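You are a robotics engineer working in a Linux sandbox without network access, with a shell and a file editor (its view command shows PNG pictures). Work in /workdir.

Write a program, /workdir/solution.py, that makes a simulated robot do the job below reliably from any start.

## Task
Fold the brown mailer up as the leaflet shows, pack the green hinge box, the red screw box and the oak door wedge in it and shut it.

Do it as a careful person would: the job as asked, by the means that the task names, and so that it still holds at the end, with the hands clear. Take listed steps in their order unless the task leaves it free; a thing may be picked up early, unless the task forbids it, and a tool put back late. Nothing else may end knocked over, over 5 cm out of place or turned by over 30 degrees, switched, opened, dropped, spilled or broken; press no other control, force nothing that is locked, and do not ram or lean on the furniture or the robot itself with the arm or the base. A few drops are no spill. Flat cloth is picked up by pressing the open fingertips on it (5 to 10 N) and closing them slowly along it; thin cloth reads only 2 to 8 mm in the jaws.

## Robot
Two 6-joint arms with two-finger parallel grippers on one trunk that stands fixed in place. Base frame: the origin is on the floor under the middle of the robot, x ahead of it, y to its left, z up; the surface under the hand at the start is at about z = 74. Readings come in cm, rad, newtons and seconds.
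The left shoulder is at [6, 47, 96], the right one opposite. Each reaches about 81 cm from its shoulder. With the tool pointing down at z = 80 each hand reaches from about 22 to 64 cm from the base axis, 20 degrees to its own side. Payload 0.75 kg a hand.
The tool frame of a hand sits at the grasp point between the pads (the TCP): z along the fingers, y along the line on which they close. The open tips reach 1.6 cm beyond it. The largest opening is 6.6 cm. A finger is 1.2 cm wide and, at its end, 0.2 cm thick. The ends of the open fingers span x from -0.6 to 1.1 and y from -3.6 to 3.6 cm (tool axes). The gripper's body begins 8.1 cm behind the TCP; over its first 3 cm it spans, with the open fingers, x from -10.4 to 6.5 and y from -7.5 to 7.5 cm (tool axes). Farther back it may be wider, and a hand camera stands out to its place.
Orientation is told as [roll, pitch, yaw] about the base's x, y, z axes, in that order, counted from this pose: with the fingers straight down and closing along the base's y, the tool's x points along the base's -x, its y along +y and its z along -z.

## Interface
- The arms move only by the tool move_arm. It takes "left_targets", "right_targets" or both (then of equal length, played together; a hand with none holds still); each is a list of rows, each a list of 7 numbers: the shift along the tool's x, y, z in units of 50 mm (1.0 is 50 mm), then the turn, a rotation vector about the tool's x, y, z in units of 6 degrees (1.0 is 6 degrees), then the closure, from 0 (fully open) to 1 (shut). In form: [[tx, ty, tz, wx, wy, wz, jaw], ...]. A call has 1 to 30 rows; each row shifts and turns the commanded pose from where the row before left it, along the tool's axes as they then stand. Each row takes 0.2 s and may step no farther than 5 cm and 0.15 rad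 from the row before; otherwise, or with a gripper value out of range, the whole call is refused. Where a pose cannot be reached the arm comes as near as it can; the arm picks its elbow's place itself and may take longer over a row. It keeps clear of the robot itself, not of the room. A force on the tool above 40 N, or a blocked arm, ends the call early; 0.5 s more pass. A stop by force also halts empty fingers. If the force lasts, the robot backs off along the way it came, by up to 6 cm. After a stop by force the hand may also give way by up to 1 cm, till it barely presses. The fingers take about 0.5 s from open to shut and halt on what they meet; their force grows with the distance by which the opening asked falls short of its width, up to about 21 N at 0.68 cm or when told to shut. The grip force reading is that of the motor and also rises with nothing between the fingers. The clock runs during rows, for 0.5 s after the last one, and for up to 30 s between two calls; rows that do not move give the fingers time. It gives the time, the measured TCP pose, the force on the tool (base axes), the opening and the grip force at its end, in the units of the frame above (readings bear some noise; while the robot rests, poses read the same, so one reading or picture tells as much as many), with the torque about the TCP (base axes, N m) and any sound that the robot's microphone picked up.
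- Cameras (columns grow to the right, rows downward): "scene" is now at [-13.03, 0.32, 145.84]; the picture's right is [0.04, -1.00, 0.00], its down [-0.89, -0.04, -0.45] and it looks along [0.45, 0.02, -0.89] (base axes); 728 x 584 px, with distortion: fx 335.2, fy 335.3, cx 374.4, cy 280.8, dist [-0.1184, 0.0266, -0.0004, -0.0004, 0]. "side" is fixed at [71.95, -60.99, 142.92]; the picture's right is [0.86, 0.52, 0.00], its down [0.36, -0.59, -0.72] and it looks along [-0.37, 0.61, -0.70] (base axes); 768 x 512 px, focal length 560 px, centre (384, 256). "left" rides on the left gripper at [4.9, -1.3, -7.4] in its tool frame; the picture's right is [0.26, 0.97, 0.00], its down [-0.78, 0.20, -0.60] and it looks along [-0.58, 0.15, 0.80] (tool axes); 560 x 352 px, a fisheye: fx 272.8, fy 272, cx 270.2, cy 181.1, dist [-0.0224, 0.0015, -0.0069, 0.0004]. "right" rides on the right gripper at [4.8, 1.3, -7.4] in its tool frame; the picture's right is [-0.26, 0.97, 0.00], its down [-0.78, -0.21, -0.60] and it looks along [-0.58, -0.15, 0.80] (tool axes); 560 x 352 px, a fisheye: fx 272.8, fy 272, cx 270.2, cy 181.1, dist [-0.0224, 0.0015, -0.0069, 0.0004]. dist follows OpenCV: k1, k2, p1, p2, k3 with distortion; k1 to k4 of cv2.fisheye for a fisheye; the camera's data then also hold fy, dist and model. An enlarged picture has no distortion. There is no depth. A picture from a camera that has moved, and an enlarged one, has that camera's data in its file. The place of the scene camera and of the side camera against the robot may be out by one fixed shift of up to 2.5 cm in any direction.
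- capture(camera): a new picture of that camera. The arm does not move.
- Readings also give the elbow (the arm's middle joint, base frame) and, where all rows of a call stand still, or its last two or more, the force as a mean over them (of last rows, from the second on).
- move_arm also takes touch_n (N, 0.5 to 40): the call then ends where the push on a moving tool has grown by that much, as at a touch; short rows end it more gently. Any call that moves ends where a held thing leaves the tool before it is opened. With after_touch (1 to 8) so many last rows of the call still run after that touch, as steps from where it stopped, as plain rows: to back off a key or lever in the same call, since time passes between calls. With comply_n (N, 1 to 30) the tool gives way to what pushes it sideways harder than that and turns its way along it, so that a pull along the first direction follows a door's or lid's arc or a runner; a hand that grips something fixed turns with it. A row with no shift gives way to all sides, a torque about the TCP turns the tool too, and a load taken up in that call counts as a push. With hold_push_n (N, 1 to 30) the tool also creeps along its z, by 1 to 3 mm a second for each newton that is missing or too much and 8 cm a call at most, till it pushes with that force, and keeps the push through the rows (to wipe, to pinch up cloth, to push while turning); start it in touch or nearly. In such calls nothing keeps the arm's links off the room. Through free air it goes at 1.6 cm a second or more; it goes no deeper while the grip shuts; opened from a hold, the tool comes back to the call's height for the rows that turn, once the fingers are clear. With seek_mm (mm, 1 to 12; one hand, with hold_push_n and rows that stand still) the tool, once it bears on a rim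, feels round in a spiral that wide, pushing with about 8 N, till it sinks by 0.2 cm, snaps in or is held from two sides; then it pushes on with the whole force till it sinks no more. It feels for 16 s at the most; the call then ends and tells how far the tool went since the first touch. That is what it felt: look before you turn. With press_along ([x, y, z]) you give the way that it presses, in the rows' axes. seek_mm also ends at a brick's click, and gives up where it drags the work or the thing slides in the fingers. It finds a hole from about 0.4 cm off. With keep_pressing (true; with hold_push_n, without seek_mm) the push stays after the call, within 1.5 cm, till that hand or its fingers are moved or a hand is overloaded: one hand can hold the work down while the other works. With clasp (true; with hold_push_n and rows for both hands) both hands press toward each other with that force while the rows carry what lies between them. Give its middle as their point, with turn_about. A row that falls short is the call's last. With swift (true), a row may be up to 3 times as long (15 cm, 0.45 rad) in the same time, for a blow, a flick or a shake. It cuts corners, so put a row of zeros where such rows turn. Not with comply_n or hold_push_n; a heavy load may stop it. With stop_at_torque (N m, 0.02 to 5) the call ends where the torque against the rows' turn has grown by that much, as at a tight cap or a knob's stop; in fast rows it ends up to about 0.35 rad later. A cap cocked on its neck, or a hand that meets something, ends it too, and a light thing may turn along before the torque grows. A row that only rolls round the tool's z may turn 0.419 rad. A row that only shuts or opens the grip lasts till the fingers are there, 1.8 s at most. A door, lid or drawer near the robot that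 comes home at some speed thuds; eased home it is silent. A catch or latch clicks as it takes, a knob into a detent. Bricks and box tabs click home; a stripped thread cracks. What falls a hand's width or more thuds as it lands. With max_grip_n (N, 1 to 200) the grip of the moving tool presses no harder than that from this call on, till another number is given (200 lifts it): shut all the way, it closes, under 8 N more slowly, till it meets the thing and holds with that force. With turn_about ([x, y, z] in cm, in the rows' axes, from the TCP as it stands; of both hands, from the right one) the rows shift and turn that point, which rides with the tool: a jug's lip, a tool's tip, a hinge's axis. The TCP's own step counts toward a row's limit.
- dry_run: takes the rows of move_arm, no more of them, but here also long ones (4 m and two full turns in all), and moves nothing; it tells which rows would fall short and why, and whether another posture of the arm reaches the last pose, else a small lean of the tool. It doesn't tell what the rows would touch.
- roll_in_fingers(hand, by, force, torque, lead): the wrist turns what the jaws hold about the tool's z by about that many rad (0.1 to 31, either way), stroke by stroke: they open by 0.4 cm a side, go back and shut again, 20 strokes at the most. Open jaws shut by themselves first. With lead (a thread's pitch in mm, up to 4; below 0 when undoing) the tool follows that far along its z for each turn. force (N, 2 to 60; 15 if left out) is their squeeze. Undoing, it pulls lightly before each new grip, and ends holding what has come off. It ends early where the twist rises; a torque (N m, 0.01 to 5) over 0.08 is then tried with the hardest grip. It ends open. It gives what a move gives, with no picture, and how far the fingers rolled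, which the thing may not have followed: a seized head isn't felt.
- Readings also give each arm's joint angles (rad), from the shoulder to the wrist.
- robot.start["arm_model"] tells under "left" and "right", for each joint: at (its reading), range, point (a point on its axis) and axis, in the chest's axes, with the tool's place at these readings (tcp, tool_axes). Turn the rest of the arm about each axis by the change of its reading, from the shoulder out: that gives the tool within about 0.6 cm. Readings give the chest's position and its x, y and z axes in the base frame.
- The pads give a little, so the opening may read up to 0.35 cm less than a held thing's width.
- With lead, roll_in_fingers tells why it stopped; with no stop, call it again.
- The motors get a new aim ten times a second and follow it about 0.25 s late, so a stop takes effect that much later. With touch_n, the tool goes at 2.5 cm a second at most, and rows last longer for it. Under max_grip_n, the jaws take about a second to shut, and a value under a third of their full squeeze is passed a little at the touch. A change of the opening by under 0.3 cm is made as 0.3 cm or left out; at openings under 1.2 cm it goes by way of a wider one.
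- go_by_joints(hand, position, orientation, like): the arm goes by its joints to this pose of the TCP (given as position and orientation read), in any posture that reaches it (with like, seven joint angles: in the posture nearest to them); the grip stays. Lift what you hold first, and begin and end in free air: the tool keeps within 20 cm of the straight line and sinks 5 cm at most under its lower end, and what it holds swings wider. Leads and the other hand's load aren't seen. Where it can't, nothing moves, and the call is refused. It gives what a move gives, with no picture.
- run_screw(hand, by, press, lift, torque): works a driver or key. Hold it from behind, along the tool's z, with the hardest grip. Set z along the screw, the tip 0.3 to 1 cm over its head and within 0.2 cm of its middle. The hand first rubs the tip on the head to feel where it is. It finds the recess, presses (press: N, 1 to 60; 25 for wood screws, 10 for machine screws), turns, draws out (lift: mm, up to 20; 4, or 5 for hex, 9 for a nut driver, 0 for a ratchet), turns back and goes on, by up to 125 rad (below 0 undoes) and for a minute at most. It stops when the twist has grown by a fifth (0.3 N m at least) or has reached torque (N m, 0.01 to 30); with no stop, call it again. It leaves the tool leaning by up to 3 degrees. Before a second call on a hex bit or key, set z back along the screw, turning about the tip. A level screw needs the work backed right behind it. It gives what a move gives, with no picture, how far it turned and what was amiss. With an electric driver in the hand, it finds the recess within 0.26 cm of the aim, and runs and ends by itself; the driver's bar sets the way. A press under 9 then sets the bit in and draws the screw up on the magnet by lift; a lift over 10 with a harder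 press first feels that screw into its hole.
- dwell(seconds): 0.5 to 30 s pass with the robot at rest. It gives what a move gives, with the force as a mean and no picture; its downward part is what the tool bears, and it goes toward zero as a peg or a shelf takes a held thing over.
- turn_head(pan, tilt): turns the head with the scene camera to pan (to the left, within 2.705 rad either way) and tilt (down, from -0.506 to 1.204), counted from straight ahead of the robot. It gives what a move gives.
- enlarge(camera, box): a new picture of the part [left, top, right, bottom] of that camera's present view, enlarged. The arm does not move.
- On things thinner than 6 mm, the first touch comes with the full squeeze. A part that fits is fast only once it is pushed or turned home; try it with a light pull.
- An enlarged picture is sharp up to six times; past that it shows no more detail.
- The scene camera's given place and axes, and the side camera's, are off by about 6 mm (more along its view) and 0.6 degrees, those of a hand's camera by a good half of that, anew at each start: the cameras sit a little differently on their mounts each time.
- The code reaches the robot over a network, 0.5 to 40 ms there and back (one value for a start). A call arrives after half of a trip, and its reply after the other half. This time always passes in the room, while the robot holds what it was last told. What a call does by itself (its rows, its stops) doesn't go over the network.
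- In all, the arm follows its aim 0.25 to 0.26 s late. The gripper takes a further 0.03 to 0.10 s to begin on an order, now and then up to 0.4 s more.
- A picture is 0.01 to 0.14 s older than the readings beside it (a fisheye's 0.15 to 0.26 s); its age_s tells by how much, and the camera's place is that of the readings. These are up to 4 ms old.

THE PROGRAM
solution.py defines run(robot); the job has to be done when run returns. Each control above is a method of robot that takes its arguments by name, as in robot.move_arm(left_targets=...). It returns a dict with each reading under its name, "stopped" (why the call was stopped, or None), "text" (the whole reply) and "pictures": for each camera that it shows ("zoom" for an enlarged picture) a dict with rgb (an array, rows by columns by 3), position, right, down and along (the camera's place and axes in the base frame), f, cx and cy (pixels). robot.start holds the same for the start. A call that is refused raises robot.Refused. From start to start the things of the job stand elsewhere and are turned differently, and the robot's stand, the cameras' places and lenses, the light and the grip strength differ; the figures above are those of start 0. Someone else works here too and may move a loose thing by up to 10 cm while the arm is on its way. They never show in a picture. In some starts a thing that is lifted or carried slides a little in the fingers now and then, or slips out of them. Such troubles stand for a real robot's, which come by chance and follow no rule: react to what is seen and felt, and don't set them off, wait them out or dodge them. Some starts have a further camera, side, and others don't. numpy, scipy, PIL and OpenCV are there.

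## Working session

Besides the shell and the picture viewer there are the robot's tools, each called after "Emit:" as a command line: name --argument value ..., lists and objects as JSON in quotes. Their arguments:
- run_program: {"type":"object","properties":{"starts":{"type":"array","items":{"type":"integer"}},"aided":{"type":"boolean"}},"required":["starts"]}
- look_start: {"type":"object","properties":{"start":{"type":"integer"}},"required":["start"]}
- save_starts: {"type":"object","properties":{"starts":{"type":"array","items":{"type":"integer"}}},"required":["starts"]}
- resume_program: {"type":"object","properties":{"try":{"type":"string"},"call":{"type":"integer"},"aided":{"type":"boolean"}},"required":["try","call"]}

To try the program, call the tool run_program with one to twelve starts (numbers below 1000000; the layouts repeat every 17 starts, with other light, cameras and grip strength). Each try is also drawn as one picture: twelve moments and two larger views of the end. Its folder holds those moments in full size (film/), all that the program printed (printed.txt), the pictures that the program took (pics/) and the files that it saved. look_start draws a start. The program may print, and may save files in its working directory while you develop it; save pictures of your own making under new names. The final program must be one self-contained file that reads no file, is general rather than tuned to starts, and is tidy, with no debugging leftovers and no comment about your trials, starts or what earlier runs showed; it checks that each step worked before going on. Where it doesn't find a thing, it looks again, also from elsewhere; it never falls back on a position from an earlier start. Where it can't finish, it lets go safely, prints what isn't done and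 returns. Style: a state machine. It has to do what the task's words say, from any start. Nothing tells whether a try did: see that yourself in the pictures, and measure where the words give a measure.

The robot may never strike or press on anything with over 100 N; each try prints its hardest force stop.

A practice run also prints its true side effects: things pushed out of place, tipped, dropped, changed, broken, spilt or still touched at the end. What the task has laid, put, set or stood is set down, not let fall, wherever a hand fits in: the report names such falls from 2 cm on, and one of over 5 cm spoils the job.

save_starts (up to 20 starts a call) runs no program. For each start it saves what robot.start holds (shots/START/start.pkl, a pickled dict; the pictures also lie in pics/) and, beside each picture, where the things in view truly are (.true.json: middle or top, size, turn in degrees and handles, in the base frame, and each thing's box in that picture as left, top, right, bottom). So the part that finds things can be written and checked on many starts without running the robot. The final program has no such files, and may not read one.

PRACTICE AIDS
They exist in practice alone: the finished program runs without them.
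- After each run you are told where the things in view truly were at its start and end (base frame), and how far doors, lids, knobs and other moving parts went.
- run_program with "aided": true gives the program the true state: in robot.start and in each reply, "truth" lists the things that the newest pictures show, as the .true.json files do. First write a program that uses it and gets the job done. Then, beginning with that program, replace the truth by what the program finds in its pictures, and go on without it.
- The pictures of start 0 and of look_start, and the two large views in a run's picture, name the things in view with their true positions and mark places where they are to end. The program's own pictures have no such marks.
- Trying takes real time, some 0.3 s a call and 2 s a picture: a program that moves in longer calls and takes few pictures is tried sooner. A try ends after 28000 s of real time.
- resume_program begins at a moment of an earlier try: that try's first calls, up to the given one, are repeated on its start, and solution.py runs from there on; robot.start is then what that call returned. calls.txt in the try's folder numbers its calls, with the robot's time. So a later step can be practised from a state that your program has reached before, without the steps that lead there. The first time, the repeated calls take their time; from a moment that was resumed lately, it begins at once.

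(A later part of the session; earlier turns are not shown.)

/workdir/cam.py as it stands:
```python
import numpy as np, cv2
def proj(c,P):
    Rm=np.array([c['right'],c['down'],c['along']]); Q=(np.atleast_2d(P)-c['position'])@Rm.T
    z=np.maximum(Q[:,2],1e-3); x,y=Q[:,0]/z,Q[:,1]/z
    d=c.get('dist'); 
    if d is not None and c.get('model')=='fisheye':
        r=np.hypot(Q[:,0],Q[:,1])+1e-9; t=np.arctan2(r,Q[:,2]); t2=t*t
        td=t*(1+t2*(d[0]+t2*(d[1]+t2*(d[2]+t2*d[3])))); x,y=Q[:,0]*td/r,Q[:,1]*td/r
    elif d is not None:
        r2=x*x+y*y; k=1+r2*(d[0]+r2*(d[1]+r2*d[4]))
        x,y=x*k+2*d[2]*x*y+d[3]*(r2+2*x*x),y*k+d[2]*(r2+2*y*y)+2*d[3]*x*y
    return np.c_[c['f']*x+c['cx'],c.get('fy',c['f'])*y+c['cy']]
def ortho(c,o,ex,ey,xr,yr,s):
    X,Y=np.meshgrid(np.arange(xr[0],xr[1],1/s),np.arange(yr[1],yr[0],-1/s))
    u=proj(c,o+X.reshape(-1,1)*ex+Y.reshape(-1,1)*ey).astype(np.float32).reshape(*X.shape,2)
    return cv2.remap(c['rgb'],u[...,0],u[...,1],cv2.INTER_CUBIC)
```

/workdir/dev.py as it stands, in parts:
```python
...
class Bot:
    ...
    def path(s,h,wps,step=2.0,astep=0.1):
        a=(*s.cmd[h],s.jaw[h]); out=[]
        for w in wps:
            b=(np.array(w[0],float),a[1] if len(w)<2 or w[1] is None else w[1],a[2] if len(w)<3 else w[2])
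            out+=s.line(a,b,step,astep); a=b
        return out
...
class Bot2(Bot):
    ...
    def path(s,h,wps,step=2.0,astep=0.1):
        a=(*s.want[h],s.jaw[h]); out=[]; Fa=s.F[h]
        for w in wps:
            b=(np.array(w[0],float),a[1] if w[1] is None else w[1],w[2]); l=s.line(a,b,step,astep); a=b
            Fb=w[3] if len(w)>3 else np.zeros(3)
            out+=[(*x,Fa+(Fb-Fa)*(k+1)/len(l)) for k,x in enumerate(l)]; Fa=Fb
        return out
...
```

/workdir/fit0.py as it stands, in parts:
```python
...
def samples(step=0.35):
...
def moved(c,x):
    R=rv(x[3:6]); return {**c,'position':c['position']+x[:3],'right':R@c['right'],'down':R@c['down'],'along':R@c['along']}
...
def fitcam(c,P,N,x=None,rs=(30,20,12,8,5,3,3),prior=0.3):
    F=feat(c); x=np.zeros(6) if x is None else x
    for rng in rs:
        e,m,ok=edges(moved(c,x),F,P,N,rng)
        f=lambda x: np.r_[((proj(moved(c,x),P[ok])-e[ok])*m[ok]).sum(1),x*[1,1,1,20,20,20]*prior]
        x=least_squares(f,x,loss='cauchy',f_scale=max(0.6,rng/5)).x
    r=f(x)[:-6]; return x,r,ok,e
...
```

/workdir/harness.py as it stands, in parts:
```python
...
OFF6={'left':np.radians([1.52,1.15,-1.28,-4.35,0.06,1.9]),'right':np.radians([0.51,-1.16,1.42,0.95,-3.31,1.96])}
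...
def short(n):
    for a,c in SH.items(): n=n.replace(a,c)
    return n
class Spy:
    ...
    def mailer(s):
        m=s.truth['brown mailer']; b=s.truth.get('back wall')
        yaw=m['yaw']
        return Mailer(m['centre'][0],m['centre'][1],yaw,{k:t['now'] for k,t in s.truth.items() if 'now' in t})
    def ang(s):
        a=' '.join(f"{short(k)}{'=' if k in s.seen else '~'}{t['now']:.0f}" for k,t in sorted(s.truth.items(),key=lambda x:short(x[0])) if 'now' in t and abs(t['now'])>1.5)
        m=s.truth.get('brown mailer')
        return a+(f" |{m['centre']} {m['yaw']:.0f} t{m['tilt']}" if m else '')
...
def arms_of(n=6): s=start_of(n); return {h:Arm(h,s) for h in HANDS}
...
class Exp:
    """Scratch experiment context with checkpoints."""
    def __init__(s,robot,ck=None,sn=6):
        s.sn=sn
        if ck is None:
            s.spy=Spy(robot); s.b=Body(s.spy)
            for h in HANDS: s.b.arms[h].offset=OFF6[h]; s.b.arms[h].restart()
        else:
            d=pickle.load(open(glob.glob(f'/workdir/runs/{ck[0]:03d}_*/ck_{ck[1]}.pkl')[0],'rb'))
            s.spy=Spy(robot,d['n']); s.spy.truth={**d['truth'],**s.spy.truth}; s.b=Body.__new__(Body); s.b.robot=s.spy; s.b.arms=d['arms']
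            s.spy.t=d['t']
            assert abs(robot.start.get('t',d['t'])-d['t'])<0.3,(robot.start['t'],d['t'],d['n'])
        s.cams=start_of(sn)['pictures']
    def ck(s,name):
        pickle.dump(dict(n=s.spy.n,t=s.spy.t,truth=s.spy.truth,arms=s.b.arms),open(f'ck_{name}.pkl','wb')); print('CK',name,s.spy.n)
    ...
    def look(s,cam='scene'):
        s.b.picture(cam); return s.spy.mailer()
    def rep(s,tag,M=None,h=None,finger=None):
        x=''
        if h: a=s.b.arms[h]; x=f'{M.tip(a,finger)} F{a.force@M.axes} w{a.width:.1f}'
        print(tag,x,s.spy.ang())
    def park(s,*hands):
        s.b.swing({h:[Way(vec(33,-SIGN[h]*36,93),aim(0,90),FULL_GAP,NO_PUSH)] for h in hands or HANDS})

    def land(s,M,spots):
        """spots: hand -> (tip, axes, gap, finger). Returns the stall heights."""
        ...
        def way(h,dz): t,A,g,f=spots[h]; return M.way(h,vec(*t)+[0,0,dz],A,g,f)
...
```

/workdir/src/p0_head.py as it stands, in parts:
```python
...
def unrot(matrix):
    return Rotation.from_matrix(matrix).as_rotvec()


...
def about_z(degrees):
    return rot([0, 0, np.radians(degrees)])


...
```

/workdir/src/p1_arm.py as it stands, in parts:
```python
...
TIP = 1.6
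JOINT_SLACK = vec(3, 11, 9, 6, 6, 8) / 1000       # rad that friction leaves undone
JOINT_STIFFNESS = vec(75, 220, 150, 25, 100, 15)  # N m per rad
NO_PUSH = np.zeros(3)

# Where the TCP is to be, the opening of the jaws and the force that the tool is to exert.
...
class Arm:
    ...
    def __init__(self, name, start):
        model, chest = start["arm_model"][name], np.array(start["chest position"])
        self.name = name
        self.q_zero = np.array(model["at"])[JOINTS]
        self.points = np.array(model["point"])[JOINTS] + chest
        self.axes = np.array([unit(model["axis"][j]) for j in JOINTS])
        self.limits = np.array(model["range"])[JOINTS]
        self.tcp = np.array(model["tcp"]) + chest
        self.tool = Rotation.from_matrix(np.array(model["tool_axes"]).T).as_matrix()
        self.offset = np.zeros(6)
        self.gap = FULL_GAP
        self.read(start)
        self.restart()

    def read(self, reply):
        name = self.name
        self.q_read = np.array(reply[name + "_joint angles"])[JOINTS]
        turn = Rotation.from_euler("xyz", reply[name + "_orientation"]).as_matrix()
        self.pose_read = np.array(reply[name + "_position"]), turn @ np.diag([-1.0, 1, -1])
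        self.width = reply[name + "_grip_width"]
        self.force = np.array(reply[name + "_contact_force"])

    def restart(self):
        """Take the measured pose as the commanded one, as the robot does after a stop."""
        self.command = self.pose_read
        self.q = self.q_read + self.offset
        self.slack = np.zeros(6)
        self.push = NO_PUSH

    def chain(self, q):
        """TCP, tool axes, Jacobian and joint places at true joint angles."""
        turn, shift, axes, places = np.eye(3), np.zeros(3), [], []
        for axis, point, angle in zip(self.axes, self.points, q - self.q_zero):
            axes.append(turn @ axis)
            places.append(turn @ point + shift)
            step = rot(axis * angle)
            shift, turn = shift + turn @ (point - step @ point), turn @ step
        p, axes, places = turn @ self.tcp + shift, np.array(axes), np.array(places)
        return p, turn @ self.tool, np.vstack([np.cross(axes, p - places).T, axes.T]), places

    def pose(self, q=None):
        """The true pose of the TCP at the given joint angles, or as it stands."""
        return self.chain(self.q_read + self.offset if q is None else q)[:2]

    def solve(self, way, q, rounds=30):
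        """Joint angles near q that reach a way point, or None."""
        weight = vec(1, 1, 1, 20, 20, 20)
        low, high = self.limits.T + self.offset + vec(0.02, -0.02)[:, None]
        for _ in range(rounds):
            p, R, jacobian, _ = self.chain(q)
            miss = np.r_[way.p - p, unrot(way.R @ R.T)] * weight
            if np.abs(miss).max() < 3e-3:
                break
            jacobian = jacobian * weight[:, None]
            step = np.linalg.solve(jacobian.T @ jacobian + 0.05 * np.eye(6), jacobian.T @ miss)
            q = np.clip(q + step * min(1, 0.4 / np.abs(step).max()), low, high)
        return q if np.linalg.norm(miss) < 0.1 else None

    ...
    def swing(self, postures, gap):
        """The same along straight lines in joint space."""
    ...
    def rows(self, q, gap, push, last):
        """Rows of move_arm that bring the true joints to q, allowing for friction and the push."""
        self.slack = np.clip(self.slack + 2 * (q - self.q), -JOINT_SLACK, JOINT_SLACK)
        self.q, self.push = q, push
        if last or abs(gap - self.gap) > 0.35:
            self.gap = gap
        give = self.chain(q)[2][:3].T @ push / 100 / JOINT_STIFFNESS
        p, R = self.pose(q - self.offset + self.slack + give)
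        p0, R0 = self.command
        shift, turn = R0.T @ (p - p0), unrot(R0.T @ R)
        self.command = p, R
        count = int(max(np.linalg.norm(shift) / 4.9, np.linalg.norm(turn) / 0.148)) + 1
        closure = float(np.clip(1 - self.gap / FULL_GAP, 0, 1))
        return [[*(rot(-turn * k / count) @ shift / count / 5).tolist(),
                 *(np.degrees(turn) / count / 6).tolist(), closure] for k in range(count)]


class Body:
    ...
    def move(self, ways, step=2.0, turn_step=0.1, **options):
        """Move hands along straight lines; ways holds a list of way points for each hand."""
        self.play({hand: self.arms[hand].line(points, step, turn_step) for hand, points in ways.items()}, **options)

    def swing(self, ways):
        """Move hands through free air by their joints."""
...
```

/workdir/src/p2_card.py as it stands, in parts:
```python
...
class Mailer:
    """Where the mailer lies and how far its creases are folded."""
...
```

```bash
cd /workdir && cat > an6.py <<'EOF'
from harness import *
import fit0
from scipy.optimize import least_squares
data=pickle.load(open('runs/018_start6/data.pkl','rb')); arms=arms_of()
P,N,_=fit0.samples(); out=[]
for d in data:
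    if d['kind'] in('scene','zoom'): continue
    h=d['h']; a=arms[h]; M=Mailer(33,-0.9,-89.3) if h==LEFT else Mailer(33.7,-1.5,-90)
    c=d['pic']; pr,Rr=d['pose']; q=d['q2']
    p0,R0=a.pose(q); p1,R1=a.pose(q+OFF6[h]); dR=R1@R0.T
    x0=np.r_[pr+(p1-p0)+dR@(c['position']-pr)-c['position'],unrot(dR)]
    c1=fit0.moved(c,x0)
    x,r,ok,e=fit0.fitcam(c1,P@M.axes.T+M.origin,N@M.axes.T,rs=(20,12,8,5,3,3),prior=0.1)
    c2=fit0.moved(c1,x)
    print(h,d['kind'],x[:3],np.degrees(x[3:]),'%.2f'%np.median(np.abs(r)),ok.sum())
    out.append(dict(d,c2=c2,n=ok.sum(),med=np.median(np.abs(r)),M=M))
pickle.dump(out,open('cal18.pkl','wb'))
EOF
python3 an6.py
```

```text
left free [-0.23 -0.19  0.26] [ 0.46 -0.14  0.06] 0.27 199
left free [-0.35 -0.26  0.12] [ 0.55 -0.28  0.04] 0.32 233
left free [-0.16 -0.02  0.15] [ 0.21 -0.23  0.01] 0.19 242
left free [-0.09 -0.16  0.3 ] [ 0.34 -0.08  0.04] 0.29 183
left free [-0.27 -0.16  0.37] [ 0.11 -0.21 -0.32] 0.15 105
left free [-0.1  -0.17  0.37] [ 0.25  0.1  -0.01] 0.24 164
left free [-0.03 -0.18  0.24] [0.42 0.23 0.05] 0.17 210
left free [-0.15 -0.1   0.43] [ 0.23  0.2  -0.22] 0.26 200
left free [-0.19 -0.1   0.28] [ 0.14 -0.2  -0.15] 0.24 165
left free [-0.34 -0.25  0.37] [ 0.44 -0.01  0.28] 0.26 231
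left free [-0.29 -0.1   0.3 ] [ 0.34 -0.1   0.13] 0.28 299
left free [-0.28  0.11  0.2 ] [-0.06 -0.14  0.01] 0.22 189
left free [-0.28 -0.18  0.41] [ 0.33  0.05 -0.22] 0.20 311
left free [-0.31 -0.1   0.28] [ 0.28  0.04 -0.25] 0.25 309
left free [-0.4  -0.34  0.43] [ 0.24 -0.05 -0.2 ] 0.22 292
left free [-0.38 -0.43  0.45] [ 0.28 -0.04 -0.16] 0.19 303
left free [-0.31 -0.45  0.62] [0.78 0.07 0.17] 0.22 197
left free [-0.29 -0.31  0.47] [0.63 0.04 0.13] 0.31 233
left free [-0.15  0.22  0.47] [ 0.54 -0.1   0.14] 0.20 191
left free [-0.16  0.24  0.13] [-0.25 -0.2  -0.3 ] 0.28 242
left free [-0.17 -0.26  0.43] [ 0.38  0.19 -0.06] 0.32 206
left free [-0.36 -0.44  0.56] [ 0.76 -0.1  -0.12] 0.30 208
left free [-0.14 -0.01  0.33] [ 0.23 -0.08 -0.08] 0.30 202
left free [-0.41 -0.37  0.42] [ 0.44 -0.25 -0.03] 0.20 185
left free [-0.14  0.08  0.27] [-0.21 -0.23 -0.21] 0.33 210
left free [-0.04  0.35  0.26] [ 0.13  0.1  -0.3 ] 0.19 208
left touch [-0.08  0.07  0.6 ] [ 0.25  0.02 -0.32] 0.11 79
left touch [-0.33 -0.12  0.39] [ 0.18 -0.12  0.07] 0.16 102
left touch [-0.72 -0.01  0.49] [ 0.62 -0.03  0.33] 0.10 152
left touch [-1.05  0.19  0.37] [ 0.31 -0.68  1.22] 0.15 88
left touch [-1.09  0.79  0.23] [-0.47 -0.78  0.79] 0.27 106
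left touch [-3.74 -0.41 -1.13] [-2.28 -0.96  4.97] 0.42 107
right free [-0.14  0.11 -0.24] [-0.23 -0.16 -0.28] 0.32 195
right free [-0.2   0.07 -0.26] [-0.34 -0.3  -0.26] 0.31 230
right free [-0.24  0.04 -0.35] [-0.26 -0.38 -0.37] 0.22 237
right free [-0.18 -0.08 -0.41] [-0.42 -0.2  -0.51] 0.28 170
right free [-0.1  -0.02 -0.22] [-0.14 -0.01 -0.18] 0.16 113
right free [-0.05 -0.01 -0.28] [-0.17  0.08 -0.42] 0.20 140
right free [ 0.02  0.3  -0.08] [-0.44  0.16 -0.39] 0.20 209
right free [-0.12  0.31 -0.1 ] [-0.12  0.02 -0.11] 0.21 210
right free [-0.16 -0.08 -0.33] [ 0.06 -0.15  0.  ] 0.20 147
right free [-0.17  0.22 -0.08] [ 0.04  0.01 -0.21] 0.19 214
right free [-0.14  0.26 -0.1 ] [ 0.1  -0.02 -0.05] 0.22 280
right free [-0.43 -0.15 -0.43] [ 0.25 -0.17 -0.32] 0.20 169
right free [-0.2   0.07 -0.15] [-0.13  0.15 -0.02] 0.25 315
right free [-0.18  0.07 -0.11] [-0.2   0.08 -0.08] 0.29 313
right free [-0.5  -0.22 -0.33] [ 0.02  0.16 -0.08] 0.15 280
right free [-0.66 -0.35 -0.41] [ 0.03  0.19 -0.12] 0.18 292
right free [-0.21 -0.07 -0.16] [ 0.35 -0.09 -0.16] 0.21 185
right free [-0.14 -0.09 -0.2 ] [ 0.4  -0.14 -0.06] 0.25 222
right free [-0.2  -0.03 -0.28] [ 0.63 -0.43 -0.14] 0.26 185
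right free [-0.24 -0.16 -0.36] [ 0.12 -0.26 -0.  ] 0.25 231
right free [-0.28 -0.13 -0.3 ] [-0.01  0.08 -0.12] 0.30 211
right free [-0.45 -0.19 -0.18] [-0.21 -0.1  -0.1 ] 0.28 193
right free [-0.21 -0.38 -0.26] [ 0.14 -0.05 -0.01] 0.17 166
right free [-0.33  0.03 -0.29] [-0.11 -0.19 -0.27] 0.20 182
right free [-0.46 -0.57 -0.48] [ 0.28 -0.34 -0.07] 0.25 200
right free [-0.23 -0.06 -0.19] [-0.18 -0.49 -0.34] 0.19 218
right touch [ 0.18 -0.51 -0.05] [-0.66  0.41  0.72] 0.07 71
right touch [-0.35 -0.09 -0.27] [-0.02 -0.17 -0.46] 0.17 126
right touch [-0.34 -0.23 -0.01] [ 0.31 -0.11 -0.32] 0.12 155
right touch [-0.94 -0.57 -0.03] [-0.78 -0.12 -1.21] 0.18 74
right touch [-1.31 -1.43 -0.58] [ 0.72 -0.83 -0.49] 0.26 102
right touch [-1.62  0.17 -0.62] [ 1.31 -0.54 -1.35] 0.19 124
```

```bash
cd /workdir && cat > an7.py <<'EOF'
from harness import *
from scipy.optimize import least_squares
out=pickle.load(open('cal18.pkl','rb')); arms=arms_of()
def grav(a,q):
    p,R,Jm,P=a.chain(q); A=Jm[3:].T
    pts=[(1,(P[1]+P[2])/2+0.2*(P[2]-P[1]),0.8),(2,(P[2]+P[3])/2,0.4),(3,(P[3]+P[4])/2,0.35),(4,(P[4]+P[5])/2,0.12),(5,p+R@[-1.5,0,-10],0.6)]
    return np.array([sum(A[i]@np.cross(c-P[i],[0,0,-9.81*m])/100 for l,c,m in pts if l>=i) for i in range(6)])
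for d in out:
    a=arms[d['h']]; d['g']=grav(a,d['q2']); d['fk']=a.pose(d['q2'])
    qc=a.solve(Way(*d['cmd'],0,0),d['q2']); d['lag']=(qc-d['q2'])
def run(h,use,verbose=False):
    D=[d for d in out if d['h']==h]; a=arms[h]
    def f(z,show=False):
        off,mt,mr,fl,bl,base,gain,lagc,bp=z[:6],z[6:9],z[9:12],z[12:18],z[18:24],z[24:27],z[27:33],z[33:39],z[39:42]
        res=[];T=[]
        for d in D:
            q=d['q2']; p,R=d['fk']; g=d['g']
            p2,R2=a.pose(q+np.radians(off+fl*g+bl*np.tanh(g/0.05)+gain*(q-[0.8,0.5,1.6,0,0.9,0])+lagc*np.tanh(d['lag']/0.003)))
            pr,Rr=d['pose']; c=d['pic']; lc=Rr.T@(c['position']-pr); Rt=R2@R.T@Rr; pt=pr+(p2-p)+base
            if d['kind']=='touch':
                zs=[(pt+Rt@vec(x,y,1.6))[2] for x in(-0.5,0.5) for y in(-0.15,0.15)]; T.append(min(zs)-74.3); continue
            pc=pt+Rt@(lc+mt); dR=Rt@rot(np.radians(mr))@Rr.T
            c2=d['c2']; o=d['M'].origin; Z=about_z(bp[2]); pm=Z@(c2['position']-o)+o+[bp[0],bp[1],0]
            A=lambda c:np.array([c['right'],c['down'],c['along']]).T
            er=unrot(dR@A(c)@(Z@A(c2)).T)
            # error at the fingertip
            e=np.r_[pc-pm+np.cross(er,pt+Rt@vec(0,0,1.6)-pc),np.degrees(er)]
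            if show: print(e,d['lag']*1000)
            res+=list(e*[15,15,15,5,5,5])
        w=lambda k,s:[1/s if k in use else 1e3]
        pri=np.r_[[1/2.5]*6,[1/0.2]*3,[1/0.35]*3,w('f',1)*6,w('b',0.5)*6,w('t',0.3)*3,w('g',1)*6,w('l',0.3)*6,[1/0.07,1/0.07,1/0.4]]
        return np.r_[res,np.array(T)*12,z*pri]
    z=least_squares(f,np.zeros(42),x_scale='jac').x; r=f(z,verbose)[:-42]; e=r[:-6].reshape(-1,6)/[15,15,15,5,5,5]
    print(h,repr(use),'rms',np.sqrt((e**2).mean(0)),'touch',r[-6:]/12,'blank',z[39:])
    for k,s in (('',slice(0,6)),('',slice(6,12)),('f',slice(12,18)),('b',slice(18,24)),('t',slice(24,27)),('g',slice(27,33)),('l',slice(33,39))):
        if k in use: print('     ',k,z[s])
for h in HANDS:
    for u in ('','f','t','ft','fl','fb','fg'): run(h,u)
EOF
python3 an7.py
```

```text
left '' rms [0.07 0.14 0.08 0.25 0.16 0.15] touch [-0.14 -0.11 -0.13 -0.13  0.11  0.25] blank [-0.18  0.32 -0.  ]
       [ 1.71  0.16 -0.08 -4.45 -0.02  2.04]
       [-0.03 -0.1  -0.04 -0.13 -0.05 -0.01]
left 'f' rms [0.08 0.13 0.07 0.24 0.17 0.14] touch [-0.13 -0.05 -0.07 -0.13  0.09  0.28] blank [-0.19  0.34  0.04]
       [ 1.74  0.17 -0.62 -4.54 -0.14  2.11]
       [-0.02 -0.1  -0.04 -0.1  -0.02 -0.04]
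      f [ 0.   -0.01  0.21 -0.31  0.37  0.95]
left 't' rms [0.07 0.14 0.08 0.23 0.16 0.13] touch [-0.1  -0.04 -0.07 -0.1   0.14  0.26] blank [-0.01  0.02 -0.02]
       [ 1.65  0.19  0.14 -4.45 -0.19  1.93]
       [-0.01 -0.09 -0.   -0.1  -0.07 -0.01]
      t [ 0.18 -0.41  0.17]
left 'ft' rms [0.07 0.13 0.07 0.23 0.17 0.14] touch [-0.1  -0.   -0.02 -0.1   0.12  0.31] blank [-0.01  0.03 -0.  ]
       [ 1.68  0.18 -0.52 -4.53 -0.32  2.  ]
       [-0.   -0.09 -0.04 -0.07 -0.04 -0.03]
      f [ 0.   -0.02  0.3  -0.2   0.18  0.43]
      t [ 0.23 -0.47  0.11]
left 'fl' rms [0.07 0.13 0.06 0.24 0.18 0.14] touch [-0.11 -0.05 -0.08 -0.11  0.11  0.23] blank [-0.19  0.33  0.05]
       [ 1.74  0.16 -0.52 -4.54 -0.15  2.11]
       [-0.03 -0.1  -0.04 -0.09 -0.04 -0.03]
      f [ 0.   -0.01  0.18 -0.23  0.25  1.05]
      l [ 0.01 -0.   -0.05 -0.02 -0.08 -0.07]
left 'fb' rms [0.08 0.13 0.07 0.24 0.17 0.13] touch [-0.12 -0.05 -0.07 -0.13  0.1   0.29] blank [-0.18  0.32  0.06]
       [ 1.75  0.12 -0.54 -4.52 -0.1   2.09]
       [-0.03 -0.1  -0.03 -0.08 -0.07 -0.04]
      f [-0.   -0.    0.18 -0.46  0.18  0.13]
      b [-0.    0.   -0.02  0.1   0.08  0.25]
left 'fg' rms [0.06 0.09 0.07 0.25 0.18 0.16] touch [-0.13 -0.13 -0.12 -0.12  0.11  0.2 ] blank [-0.12  0.22  0.  ]
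       [ 1.83 -1.12  0.09 -4.56 -0.15  2.12]
       [-0.   -0.1  -0.17 -0.09 -0.01 -0.03]
      f [-0.    0.24 -0.18 -0.44  0.71  1.48]
      g [-0.75 -1.55 -0.27  0.01  0.16 -0.03]
right '' rms [0.09 0.14 0.07 0.16 0.17 0.12] touch [-0.07 -0.07 -0.06 -0.07  0.15  0.29] blank [0.23 0.34 0.59]
       [ 0.62 -0.21  0.33  0.94 -2.91  1.61]
       [ 0.01  0.09 -0.02  0.05 -0.23  0.03]
right 'f' rms [0.09 0.12 0.06 0.18 0.19 0.13] touch [-0.08 -0.01  0.02 -0.1   0.11  0.38] blank [0.19 0.28 0.56]
       [ 0.63 -0.32 -0.22  0.9  -3.07  1.67]
       [ 0.02  0.08 -0.05  0.03 -0.21  0.03]
      f [ 0.   -0.    0.27 -0.05 -0.14 -0.21]
right 't' rms [0.09 0.14 0.07 0.15 0.16 0.12] touch [-0.09 -0.09 -0.07 -0.09  0.13  0.3 ] blank [0.02 0.02 0.31]
       [ 0.46  0.   -0.06  0.95 -2.8   1.72]
       [-0.01  0.09 -0.02  0.07 -0.22  0.03]
      t [-0.46 -0.37 -0.  ]
right 'ft' rms [0.08 0.12 0.06 0.16 0.16 0.12] touch [-0.11 -0.06 -0.03 -0.13  0.08  0.36] blank [0.02 0.02 0.3 ]
       [ 0.47 -0.41 -0.28  0.9  -2.88  1.77]
       [ 0.    0.09 -0.06  0.05 -0.18  0.03]
      f [ 0.    0.02  0.19 -0.16  0.03  0.31]
      t [-0.4  -0.29 -0.13]
right 'fl' rms [0.08 0.12 0.05 0.19 0.19 0.13] touch [-0.06 -0.04 -0.04 -0.06  0.15  0.33] blank [0.2  0.29 0.56]
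       [ 0.65 -0.16 -0.08  0.98 -3.11  1.72]
       [ 0.03  0.08 -0.06  0.   -0.17  0.03]
      f [ 0.   -0.02  0.22 -0.09 -0.37 -0.09]
      l [-0.03  0.02 -0.07 -0.16 -0.14 -0.  ]
right 'fb' rms [0.09 0.12 0.06 0.18 0.19 0.13] touch [-0.08 -0.01  0.02 -0.1   0.11  0.38] blank [0.19 0.28 0.56]
       [ 0.63 -0.31 -0.21  0.9  -3.07  1.68]
       [ 0.02  0.08 -0.05  0.03 -0.2   0.03]
      f [ 0.   -0.    0.28 -0.09 -0.07 -0.11]
      b [-0.   -0.01 -0.01  0.   -0.02 -0.03]
right 'fg' rms [0.06 0.08 0.07 0.19 0.19 0.13] touch [-0.11 -0.09 -0.13 -0.1   0.16  0.26] blank [0.18 0.26 0.5 ]
       [ 0.65  1.13  0.5   0.9  -3.23  1.72]
       [ 0.05  0.09 -0.12  0.04 -0.16  0.02]
      f [ 0.   -0.21  0.06 -0.69 -0.23 -0.26]
      g [-0.47  0.27 -0.86 -0.11 -0.33  0.08]
```

```bash
cd /workdir && cat > an8.py <<'EOF'
from harness import *
exec(open('an7.py').read().split('def run')[0].split('\n',2)[2])
for h in HANDS:
    D=[d for d in out if d['h']==h and d['kind']=='free']; a=arms[h]
    E=np.array([d['q2']+OFF6[h]-d['qw'] for d in D])*1000; Lg=np.array([d['lag'] for d in D])*1000
    mv=np.sign(np.diff([d['qw'] for d in D],axis=0))
    print(h,'track err mrad mean',E.mean(0),'sd',E.std(0))
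    for j in range(6):
        A=np.c_[mv[:,j],np.ones(len(mv)),[d['g'][j] for d in D[1:]]]; c=np.linalg.lstsq(A,Lg[1:,j],rcond=None)[0]
        A2=np.c_[A,mv[:,j]*np.abs(A[:,2])]; c2=np.linalg.lstsq(A2,Lg[1:,j],rcond=None)[0]
        print('  j',j,'lag = %.1f*dir + %.1f + %.1f*g  sd %.1f'%(*c,(A@c-Lg[1:,j]).std()),c2,'sd %.1f'%(A2@c2-Lg[1:,j]).std(),'g range',A[:,2].min().round(2),A[:,2].max().round(2))
    print('  pos err',np.array([a.pose(d['q2']+OFF6[h])[0]-a.pose(d['qw'])[0] for d in D]).std(0),'settle',np.array([d['q2']-d['q'] for d in D]).std(0)*1000)
    # stiffness from force readings
    T=[];Lq=[]
    for d in out:
        if d['h']!=h or d['torque'] is None: continue
        Jm=a.chain(d['q2'])[2]; T.append(-(Jm[:3].T@d['force']/100+Jm[3:].T@np.array(d['torque']))); Lq.append(d['lag'])
    T=np.array(T);Lq=np.array(Lq)
    for j in range(6):
        c=np.polyfit(Lq[:,j],T[:,j],1); print('  K',j,c,(np.polyval(c,Lq[:,j])-T[:,j]).std().round(3),T[:,j].std().round(3))
EOF
python3 an8.py
```

```text
left track err mrad mean [ 0.09  1.8  -0.55  1.27  2.66  1.25] sd [3.01 4.63 7.1  6.2  6.59 5.29]
  j 0 lag = 2.1*dir + 0.0 + 0.0*g  sd 2.8 [2.13 0.04 0.   0.  ] sd 2.8 g range 0.0 0.0
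  j 1 lag = 11.5*dir + 15.0 + -2.4*g  sd 3.9 [-1.32 16.94 -2.81  1.78] sd 3.6 g range 5.66 9.13
  j 2 lag = 6.9*dir + 12.1 + -3.7*g  sd 7.1 [25.37  0.32 -0.33 -5.8 ] sd 7.0 g range 2.41 3.56
  j 3 lag = 2.3*dir + -0.4 + 5.1*g  sd 4.9 [ 1.08 -0.12 16.07 16.11] sd 4.8 g range -0.41 0.14
  j 4 lag = 2.1*dir + -2.7 + -4.0*g  sd 5.3 [ 2.37 -2.86 -3.41 -2.32] sd 5.3 g range -0.33 0.3
  j 5 lag = 5.4*dir + -0.5 + -75.7*g  sd 3.8 [   7.99   -1.44   39.05 -173.48] sd 2.9 g range -0.05 0.08
  pos err [0.13 0.13 0.17] settle [0.19 1.51 3.42 2.01 2.68 2.07]
  K 0 [-14.53   0.08] 0.373 0.376
  K 1 [70.61  0.17] 1.221 1.531
  K 2 [90.62 -0.32] 1.149 1.468
  K 3 [-1.63 -0.02] 0.103 0.103
  K 4 [13.92 -0.21] 1.171 1.176
  K 5 [5.77 0.01] 0.057 0.07
right track err mrad mean [ 0.18  6.08 -1.92 -7.58  0.84  4.76] sd [2.61 4.39 5.09 7.18 6.87 4.98]
  j 0 lag = 3.2*dir + -0.2 + 0.0*g  sd 2.6 [ 3.24 -0.15  0.    0.  ] sd 2.6 g range 0.0 0.0
  j 1 lag = 12.5*dir + 11.6 + -2.4*g  sd 3.8 [-0.38 12.93 -2.75  1.78] sd 3.6 g range 5.59 8.92
  j 2 lag = 10.5*dir + -33.0 + 11.9*g  sd 4.1 [ 16.61 -36.77  12.97  -1.95] sd 4.1 g range 2.3 3.52
  j 3 lag = 2.1*dir + 8.1 + 14.7*g  sd 5.1 [ 1.5   7.97 21.5  10.27] sd 5.1 g range -0.41 0.17
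  j 4 lag = 1.7*dir + -0.9 + -10.1*g  sd 5.0 [  3.44  -1.57  -3.82 -17.86] sd 4.9 g range -0.34 0.27
  j 5 lag = 6.1*dir + -5.1 + 23.4*g  sd 4.5 [ 6.07 -5.11 23.44 -0.07] sd 4.5 g range -0.05 0.07
  pos err [0.15 0.13 0.14] settle [0.47 1.69 2.72 2.73 2.84 3.02]
  K 0 [27.63  0.11] 0.416 0.433
  K 1 [80.15  0.61] 1.564 1.976
  K 2 [141.85  -0.47] 0.86 1.557
  K 3 [ 1.31 -0.04] 0.125 0.125
  K 4 [-0.26 -0.15] 1.096 1.096
  K 5 [3.96 0.02] 0.041 0.051
```

```bash
cd /workdir && python3 - <<'EOF'
s=open('src/p1_arm.py').read()
s=s.replace("""        self.offset = np.zeros(6)
        self.gap""","""        self.offset, self.gain, self.shift = np.zeros(6), np.zeros(6), np.zeros(3)
        self.gap""")
s=s.replace("        self.q = self.q_read + self.offset\n","        self.q = self.true_joints(self.q_read)\n")
s=s.replace('''    def chain(self, q):
        """TCP, tool axes, Jacobian and joint places at true joint angles."""''','''    def true_joints(self, q):
        return q + self.offset + self.gain * (q - USUAL_POSTURE)

    def read_joints(self, q):
        return (q - self.offset + self.gain * USUAL_POSTURE) / (1 + self.gain)

    def chain(self, q):
        """TCP, tool axes, Jacobian and joint places by the robot's own model."""''')
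s=s.replace("        return self.chain(self.q_read + self.offset if q is None else q)[:2]\n","""        p, R = self.chain(self.true_joints(self.q_read) if q is None else q)[:2]
        return p + self.shift, R
""")
s=s.replace("miss = np.r_[way.p - p, unrot","miss = np.r_[way.p - self.shift - p, unrot")
s=s.replace("p, R = self.pose(q - self.offset + self.slack + give)","p, R = self.chain(self.read_joints(q) + self.slack + give)[:2]")
s=s.replace("NO_PUSH = np.zeros(3)\n","USUAL_POSTURE = vec(0.8, 0.5, 1.6, 0, 0.9, 0)\nNO_PUSH = np.zeros(3)\n")
s=s.replace("JOINT_SLACK = vec(3, 11, 9, 6, 6, 8)","JOINT_SLACK = vec(3, 12, 9, 4, 4, 7)")
open('src/p1_arm.py','w').write(s)
s=open('an7.py').read()
s=s.replace("w('g',1)*6","w('g',0.7)*3,[1e3]*3").replace("for h in HANDS:\n    for u in ('','f','t','ft','fl','fb','fg'): run(h,u)","cal={}\nfor h in HANDS:\n    z=run(h,'tg'); cal[h]=dict(offset=np.radians(z[:6]),gain=np.radians(z[27:33]),shift=z[24:27])\npickle.dump(cal,open('cal6.pkl','wb'))").replace("        if k in use: print('     ',k,z[s])\n","        if k in use: print('     ',k,z[s])\n    return z\n")
open('an7.py','w').write(s)
s=open('harness.py').read()
s=s.replace("            for h in HANDS: s.b.arms[h].offset=OFF6[h]; s.b.arms[h].restart()\n","            for h in HANDS: s.b.arms[h].__dict__.update(pickle.load(open('/workdir/cal6.pkl','rb'))[h]); s.b.arms[h].restart()\n")
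s=s.replace("""        a=' '.join(f"{short(k)}""","""        a=' '.join(f"{short(k)}""")
s=s.replace("""        yaw=m['yaw']
""","""        yaw=m['yaw']
        ax=[t['axis'] for k,t in s.truth.items() if k in s.seen and k in('back wall','lid','tuck flap')]
        if ax: yaw=np.degrees(np.arctan2(ax[0][1],ax[0][0]))
""")
s+='''
    def drag(s,M,G,F=7,tip=(9,2,0.3)):
        b=s.b; A=aim(180,80); up=vec(0,0,6); tip=vec(*tip)
        b.swing({h:[M.way(h,tip+up,A)] for h in HANDS})
        z=s.land(M,{h:(tip,A,0,None) for h in HANDS})
        b.move({h:[M.way(h,(*tip[:2],z[h]),A,push=(0,0,-F))] for h in HANDS})
        b.move({h:[G.way(h,(*tip[:2],z[h]),A,push=(0,0,-F))] for h in HANDS},step=1,turn_step=0.05)
        b.move({h:[G.way(h,tip+up,A)] for h in HANDS})
'''
open('harness.py','w').write(s)
EOF
python3 an7.py
cat > solution.py <<'EOF'
import sys; sys.path.insert(0,'/workdir')
from harness import *
def run(robot):
    e=Exp(robot); b=e.b; L,R=LEFT,RIGHT
    e.park(); M=e.look(); e.drag(M,Mailer(32,1,-90)); e.park(); M=e.look(); e.rep('after'); e.ck('dragged')
    H=aim(150,65); out=(1,0,0); Y=18.3; r=5.17
    A=aim(180,70,90)
    b.swing({R:[M.way(R,(2,18,6),H,4)],L:[M.way(L,(15,Y,6),A,6.5,out)]})
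    zr=e.land(M,{R:((2,18,0.3),H,4,None)})[R]
    def hold(F): return M.way(R,(2,18,zr),H,4,push=(-F*0.5,0,-18))
    b.move({R:[hold(0)]}); M2=e.spy.mailer(); e.rep('held',M,R)
    for p,F in ((70,6),(70,9),(70,12),(70,15),(80,9),(80,12),(55,9),(55,12)):
        A=aim(180,p,90); M2=e.spy.mailer()
        z0=e.land(M2,{L:((14.4,Y,0),A,6.5,out)})[L]
        b.move({R:[hold(F/2),hold(F)],L:[M2.way(L,(13.6,Y,z0),A,6.5,out,(-F/2,0,-2)),M2.way(L,(13.6,Y,z0),A,6.5,out,(-F,0,0))]},step=0.4); e.rep(f'edge {p} {F}',M2,L,out)
        for t0,t1 in ((0,10),(10,19)):
            b.move({L:[M2.way(L,(WING_X+r*cos(t),Y,z0+r*sin(t)),A,6.5,out,vec(-cos(t),0,-sin(t))*F) for t in np.linspace(t0,t1,4)]},step=0.7); e.rep(f'   {t1}',M2,L,out)
        b.move({R:[hold(0)],L:[M2.way(L,(14.4,Y,2),A,6.5,out)]})
EOF
```

```text
left 'tg' rms [0.06 0.1  0.07 0.23 0.16 0.15] touch [-0.1  -0.07 -0.1  -0.08  0.18  0.23] blank [-0.01  0.02 -0.01]
       [ 1.73  0.65 -0.13 -4.48 -0.41  1.98]
       [ 0.01 -0.09 -0.11 -0.07 -0.06 -0.02]
      t [ 0.13 -0.32  0.3 ]
      g [-0.66 -0.68 -0.43  0.   -0.   -0.  ]
right 'tg' rms [0.05 0.08 0.06 0.16 0.17 0.15] touch [-0.13 -0.12 -0.1  -0.11  0.13  0.28] blank [0.03 0.03 0.31]
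       [ 0.52  0.42 -0.32  0.93 -3.01  1.78]
       [ 0.02  0.09 -0.12  0.05 -0.2   0.02]
      t [-0.51 -0.46  0.11]
      g [-0.77 -0.53 -0.4   0.   -0.    0.  ]
```

Emit:
run_program --starts '[6]' --aided true

```text
start 6: the program ran to its end; ended at 85 s after 71 calls; force stops 0; side effects: hp mailer lid is still touched; picture: runs/019_start6/film.png
truly, at the start (base frame, cm): brown mailer middle [32.4, -5.9, 74.1], turned -98.0 degrees; green hinge box middle [24.9, 40.8, 74.9], turned -17.0 degrees; brown mailer inside top [32.8, -5.9, 74.3], turned -98.0 degrees; red screw box middle [28.6, -34.8, 74.9], turned -167.0 degrees; oak door wedge middle [42.0, -30.8, 74.9], turned 155.0 degrees; brown mailer right back ear middle [39.4, -18.7, 74.1], turned to 0.0 degrees (shut 90.0, open 0.0); brown mailer right lid wing middle [48.3, -18.9, 74.1], turned to 0.0 degrees (shut 90.0, open 0.0); brown mailer right wall top middle [30.2, -22.0, 74.1], turned to 0.0 degrees (shut 90.0, open 0.0); brown mailer left outer wall middle [34.1, 6.7, 74.1], turned to -0.0 degrees (shut 90.0, open 0.0); brown mailer right inner wall middle [29.7, -25.4, 74.1], turned to 0.0 degrees (shut 90.0, open 0.0); brown mailer left wall top middle [34.6, 10.2, 74.1], turned to 0.0 degrees (shut 90.0, open 0.0); brown mailer right outer wall middle [30.7, -18.5, 74.1], turned to -0.0 degrees (shut 90.0, open 0.0); brown mailer left inner wall middle [35.0, 13.6, 74.1], turned to 0.0 degrees (shut 90.0, open 0.0); brown mailer left back ear middle [42.6, 4.6, 74.1], turned to 0.0 degrees (shut 90.0, open 0.0); brown mailer left front ear middle [25.4, 6.9, 74.1], turned to -0.0 degrees (shut 90.0, open 0.0); brown mailer back wall middle [41.1, -7.1, 74.1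], turned to -0.0 degrees (shut 90.0, open 0.0)
truly, at the end (base frame, cm): brown mailer middle [32.7, 0.1, 74.2], turned -89.0 degrees; green hinge box middle [24.9, 40.8, 74.9], turned -17.0 degrees; brown mailer inside top [33.1, 0.1, 74.3], turned -89.0 degrees; red screw box middle [28.6, -34.8, 74.9], turned -167.0 degrees; oak door wedge middle [42.0, -30.8, 74.9], turned 155.0 degrees; brown mailer lid middle [50.2, 0.4, 74.1], turned to 0.0 degrees (shut 90.0, open 0.0); brown mailer left lid wing middle [50.0, 11.2, 74.1], turned to 0.0 degrees (shut 90.0, open 0.0); brown mailer right lid wing middle [50.4, -10.4, 74.2], turned to 0.2 degrees (shut 90.0, open 0.0); brown mailer tuck flap middle [58.4, 0.5, 74.2], turned to 0.1 degrees (shut 90.0, open 0.0); brown mailer back wall middle [41.5, 0.2, 74.1], turned to -0.0 degrees (shut 90.0, open 0.0); brown mailer left back ear middle [41.2, 12.0, 74.2], turned to 0.1 degrees (shut 90.0, open 0.0); brown mailer right back ear middle [41.6, -11.5, 74.2], turned to 0.1 degrees (shut 90.0, open 0.0); brown mailer left outer wall middle [32.5, 12.8, 74.2], turned to -0.0 degrees (shut 90.0, open 0.0); brown mailer left wall top middle [32.4, 16.3, 74.2], turned to 0.2 degrees (shut 90.0, open 0.0); brown mailer left inner wall middle [32.4, 19.7, 74.2], turned to 0.1 degrees (shut 90.0, open 0.0); brown mailer right outer wall middle [33.0, -12.7, 74.2], turned to 0.0 degrees (shut 90.0, open 0.0)
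truly, parts that move: brown mailer right back ear turns from 90 (shut) to 0 (open) degrees: 0 at the start, 0 to 0.1 on the way, 0.1 at the end; brown mailer right lid wing turns from 90 (shut) to 0 (open) degrees: 0 at the start, 0 to 0.2 on the way, 0.2 at the end; brown mailer right wall top turns from 90 (shut) to 0 (open) degrees: 0 at the start, 0 to 0.2 on the way, 0.2 at the end; brown mailer left outer wall turns from 90 (shut) to 0 (open) degrees: -0 at the start, -0 to -0 on the way, -0 at the end; brown mailer right inner wall turns from 90 (shut) to 0 (open) degrees: 0 at the start, 0 to 0 on the way, 0 at the end; brown mailer left wall top turns from 90 (shut) to 0 (open) degrees: 0 at the start, 0 to 0.2 on the way, 0.2 at the end; brown mailer right outer wall turns from 90 (shut) to 0 (open) degrees: -0 at the start, -0 to -0 on the way, 0 at the end; brown mailer left inner wall turns from 90 (shut) to 0 (open) degrees: 0 at the start, 0 to 0.1 on the way, 0.1 at the end
5 F [-9.9  6.3 10.3]
edge 70 6 [13.24 17.93  0.08] F[-8.47 -3.43  1.5 ] w6.6  |[32.9, 0.4, 74.2] -89 t0
   10 [13.2  17.92  0.47] F[-5.04  2.8  -3.2 ] w6.6 lW=5 |[32.9, 0.4, 74.2] -89 t0
   19 [11.18 16.6   1.42] F[ 0.98 -1.02 -3.4 ] w6.6  |[32.9, 0.4, 74.2] -89 t0
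  land left (14.4, 18.3, 0) err 0.05 d 0.5 F [-9.4  6.4 12.2]
edge 70 9 [13.36 18.03  0.06] F[-14.65  -7.11   2.1 ] w6.6  |[32.8, 0.4, 74.2] -89 t0
   10 [13.33 18.01  0.4 ] F[-8.02  3.86 -3.9 ] w6.6 lW=4 |[32.8, 0.4, 74.2] -89 t0
   19 [13.22 17.96  0.94] F[-7.77  1.56 -3.9 ] w6.6 lW=10 |[32.8, 0.4, 74.2] -89 t0
  land left (14.4, 18.3, 0) err -0.00 d 0.5 F [-8.5  6.1 14.2]
edge 70 12 [13.13 17.95  0.11] F[-15.44  -1.69   1.7 ] w6.6  |[32.8, 0.3, 74.2] -89 t0
   10 [13.19 17.92  0.24] F[-10.83   3.72  -2.6 ] w6.6 lW=2 |[32.8, 0.2, 74.2] -89 t0
   19 [13.13 17.94  0.92] F[-9.71  4.4  -2.9 ] w6.6 lW=10 |[32.8, 0.2, 74.2] -89 t0
  land left (14.4, 18.3, 0) err 0.05 d 0.5 F [-12.    8.3  12.8]
edge 70 15 [13.32 17.86  0.06] F[-23.33  -6.23   2.3 ] w6.6  |[32.8, 0.2, 74.2] -89 t0
   10 [13.37 17.89  0.19] F[-14.96   2.    -3.1 ] w6.6  |[32.8, 0.2, 74.2] -89 t0
   19 [13.32 17.93  0.84] F[-14.18   1.18  -3.4 ] w6.6 lW=8 |[32.8, 0.2, 74.2] -89 t0
  land left (14.4, 18.3, 0) err 0.00 d 0.5 F [-9.5  5.8  9.6]
edge 80 9 [13.4  18.1   0.02] F[-15.01  -5.2    4.3 ] w6.6  |[32.8, 0.2, 74.2] -89 t0
   10 [13.4  18.06  0.27] F[-8.    5.06 -3.8 ] w6.6 lW=2 |[32.8, 0.2, 74.2] -89 t0
   19 [13.35 18.04  1.03] F[-7.87  1.36 -3.4 ] w6.6 lW=11 |[32.8, 0.2, 74.2] -89 t0
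  land left (14.4, 18.3, 0) err -0.02 d 0.5 F [-8.   5.3 12.6]
edge 80 12 [13.41 17.97  0.  ] F[-20.46  -7.69   1.2 ] w6.6  |[32.7, 0.2, 74.2] -89 t0
   10 [13.34 17.97  0.57] F[-15.33  -1.59  -0.9 ] w6.6 lW=6 |[32.7, 0.1, 74.2] -89 t0
   19 [13.27 17.98  0.84] F[-7.62  9.15 -2.6 ] w6.6 lW=9 |[32.7, 0.1, 74.2] -89 t0
  land left (14.4, 18.3, 0) err 0.04 d 0.5 F [-14.2   8.1  16.1]
edge 55 9 [13.38 18.07  0.09] F[-13.8   -4.73   3.  ] w6.6  |[32.7, 0.1, 74.2] -89 t0
   10 [13.34 18.    0.48] F[-11.     0.02  -3.7 ] w6.6 lW=4 |[32.7, 0.1, 74.2] -89 t0
   19 [10.28 15.83  1.44] F[ 0.69 -0.41 -4.2 ] w6.6  |[32.7, 0.1, 74.2] -89 t0
  land left (14.4, 18.3, 0) err 0.12 d 0.5 F [-12.9   8.7  14.6]
edge 55 12 [13.36 18.06  0.18] F[-19.46  -7.81   2.2 ] w6.6 lW=2 |[32.7, 0.1, 74.2] -89 t0
   10 [13.32 18.05  0.46] F[-11.06   1.92  -3.2 ] w6.6 lW=5 |[32.7, 0.1, 74.2] -89 t0
   19 [13.22 18.13  1.19] F[-10.33   3.71  -3.5 ] w6.6 lW=12 |[32.7, 0.1, 74.2] -89 t0
```

```bash
cd /workdir && cat $(ls -d runs/* | tail -1)/printed.txt | cut -c1-110
```

```text
  land left [9.  2.  0.3] err 0.06 d 0.5 F [-4.3  7.6 13.5]
  land right [9.  2.  0.3] err 0.02 d 0.5 F [-5.6 -8.  20.4]
after   |[32.6, 0.2, 74.2] -89 t0
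CK dragged 11
  land right (2, 18, 0.3) err 0.32 d 0.1 F [-4.6 -6.7  9.8]
held [ 1.8  18.17  0.65] F[-5.99  6.41 19.  ] w4.0  |[32.9, 0.5, 74.2] -89 t0
  land left (14.4, 18.3, 0) err 0.02 d 0.5 F [-9.9  6.3 10.3]
edge 70 6 [13.24 17.93  0.08] F[-8.47 -3.43  1.5 ] w6.6  |[32.9, 0.4, 74.2] -89 t0
   10 [13.2  17.92  0.47] F[-5.04  2.8  -3.2 ] w6.6 lW=5 |[32.9, 0.4, 74.2] -89 t0
   19 [11.18 16.6   1.42] F[ 0.98 -1.02 -3.4 ] w6.6  |[32.9, 0.4, 74.2] -89 t0
  land left (14.4, 18.3, 0) err 0.05 d 0.5 F [-9.4  6.4 12.2]
edge 70 9 [13.36 18.03  0.06] F[-14.65  -7.11   2.1 ] w6.6  |[32.8, 0.4, 74.2] -89 t0
   10 [13.33 18.01  0.4 ] F[-8.02  3.86 -3.9 ] w6.6 lW=4 |[32.8, 0.4, 74.2] -89 t0
   19 [13.22 17.96  0.94] F[-7.77  1.56 -3.9 ] w6.6 lW=10 |[32.8, 0.4, 74.2] -89 t0
  land left (14.4, 18.3, 0) err -0.00 d 0.5 F [-8.5  6.1 14.2]
edge 70 12 [13.13 17.95  0.11] F[-15.44  -1.69   1.7 ] w6.6  |[32.8, 0.3, 74.2] -89 t0
   10 [13.19 17.92  0.24] F[-10.83   3.72  -2.6 ] w6.6 lW=2 |[32.8, 0.2, 74.2] -89 t0
   19 [13.13 17.94  0.92] F[-9.71  4.4  -2.9 ] w6.6 lW=10 |[32.8, 0.2, 74.2] -89 t0
  land left (14.4, 18.3, 0) err 0.05 d 0.5 F [-12.    8.3  12.8]
edge 70 15 [13.32 17.86  0.06] F[-23.33  -6.23   2.3 ] w6.6  |[32.8, 0.2, 74.2] -89 t0
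   10 [13.37 17.89  0.19] F[-14.96   2.    -3.1 ] w6.6  |[32.8, 0.2, 74.2] -89 t0
   19 [13.32 17.93  0.84] F[-14.18   1.18  -3.4 ] w6.6 lW=8 |[32.8, 0.2, 74.2] -89 t0
  land left (14.4, 18.3, 0) err 0.00 d 0.5 F [-9.5  5.8  9.6]
edge 80 9 [13.4  18.1   0.02] F[-15.01  -5.2    4.3 ] w6.6  |[32.8, 0.2, 74.2] -89 t0
   10 [13.4  18.06  0.27] F[-8.    5.06 -3.8 ] w6.6 lW=2 |[32.8, 0.2, 74.2] -89 t0
   19 [13.35 18.04  1.03] F[-7.87  1.36 -3.4 ] w6.6 lW=11 |[32.8, 0.2, 74.2] -89 t0
  land left (14.4, 18.3, 0) err -0.02 d 0.5 F [-8.   5.3 12.6]
edge 80 12 [13.41 17.97  0.  ] F[-20.46  -7.69   1.2 ] w6.6  |[32.7, 0.2, 74.2] -89 t0
   10 [13.34 17.97  0.57] F[-15.33  -1.59  -0.9 ] w6.6 lW=6 |[32.7, 0.1, 74.2] -89 t0
   19 [13.27 17.98  0.84] F[-7.62  9.15 -2.6 ] w6.6 lW=9 |[32.7, 0.1, 74.2] -89 t0
  land left (14.4, 18.3, 0) err 0.04 d 0.5 F [-14.2   8.1  16.1]
edge 55 9 [13.38 18.07  0.09] F[-13.8   -4.73   3.  ] w6.6  |[32.7, 0.1, 74.2] -89 t0
   10 [13.34 18.    0.48] F[-11.     0.02  -3.7 ] w6.6 lW=4 |[32.7, 0.1, 74.2] -89 t0
   19 [10.28 15.83  1.44] F[ 0.69 -0.41 -4.2 ] w6.6  |[32.7, 0.1, 74.2] -89 t0
  land left (14.4, 18.3, 0) err 0.12 d 0.5 F [-12.9   8.7  14.6]
edge 55 12 [13.36 18.06  0.18] F[-19.46  -7.81   2.2 ] w6.6 lW=2 |[32.7, 0.1, 74.2] -89 t0
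   10 [13.32 18.05  0.46] F[-11.06   1.92  -3.2 ] w6.6 lW=5 |[32.7, 0.1, 74.2] -89 t0
   19 [13.22 18.13  1.19] F[-10.33   3.71  -3.5 ] w6.6 lW=12 |[32.7, 0.1, 74.2] -89 t0
```

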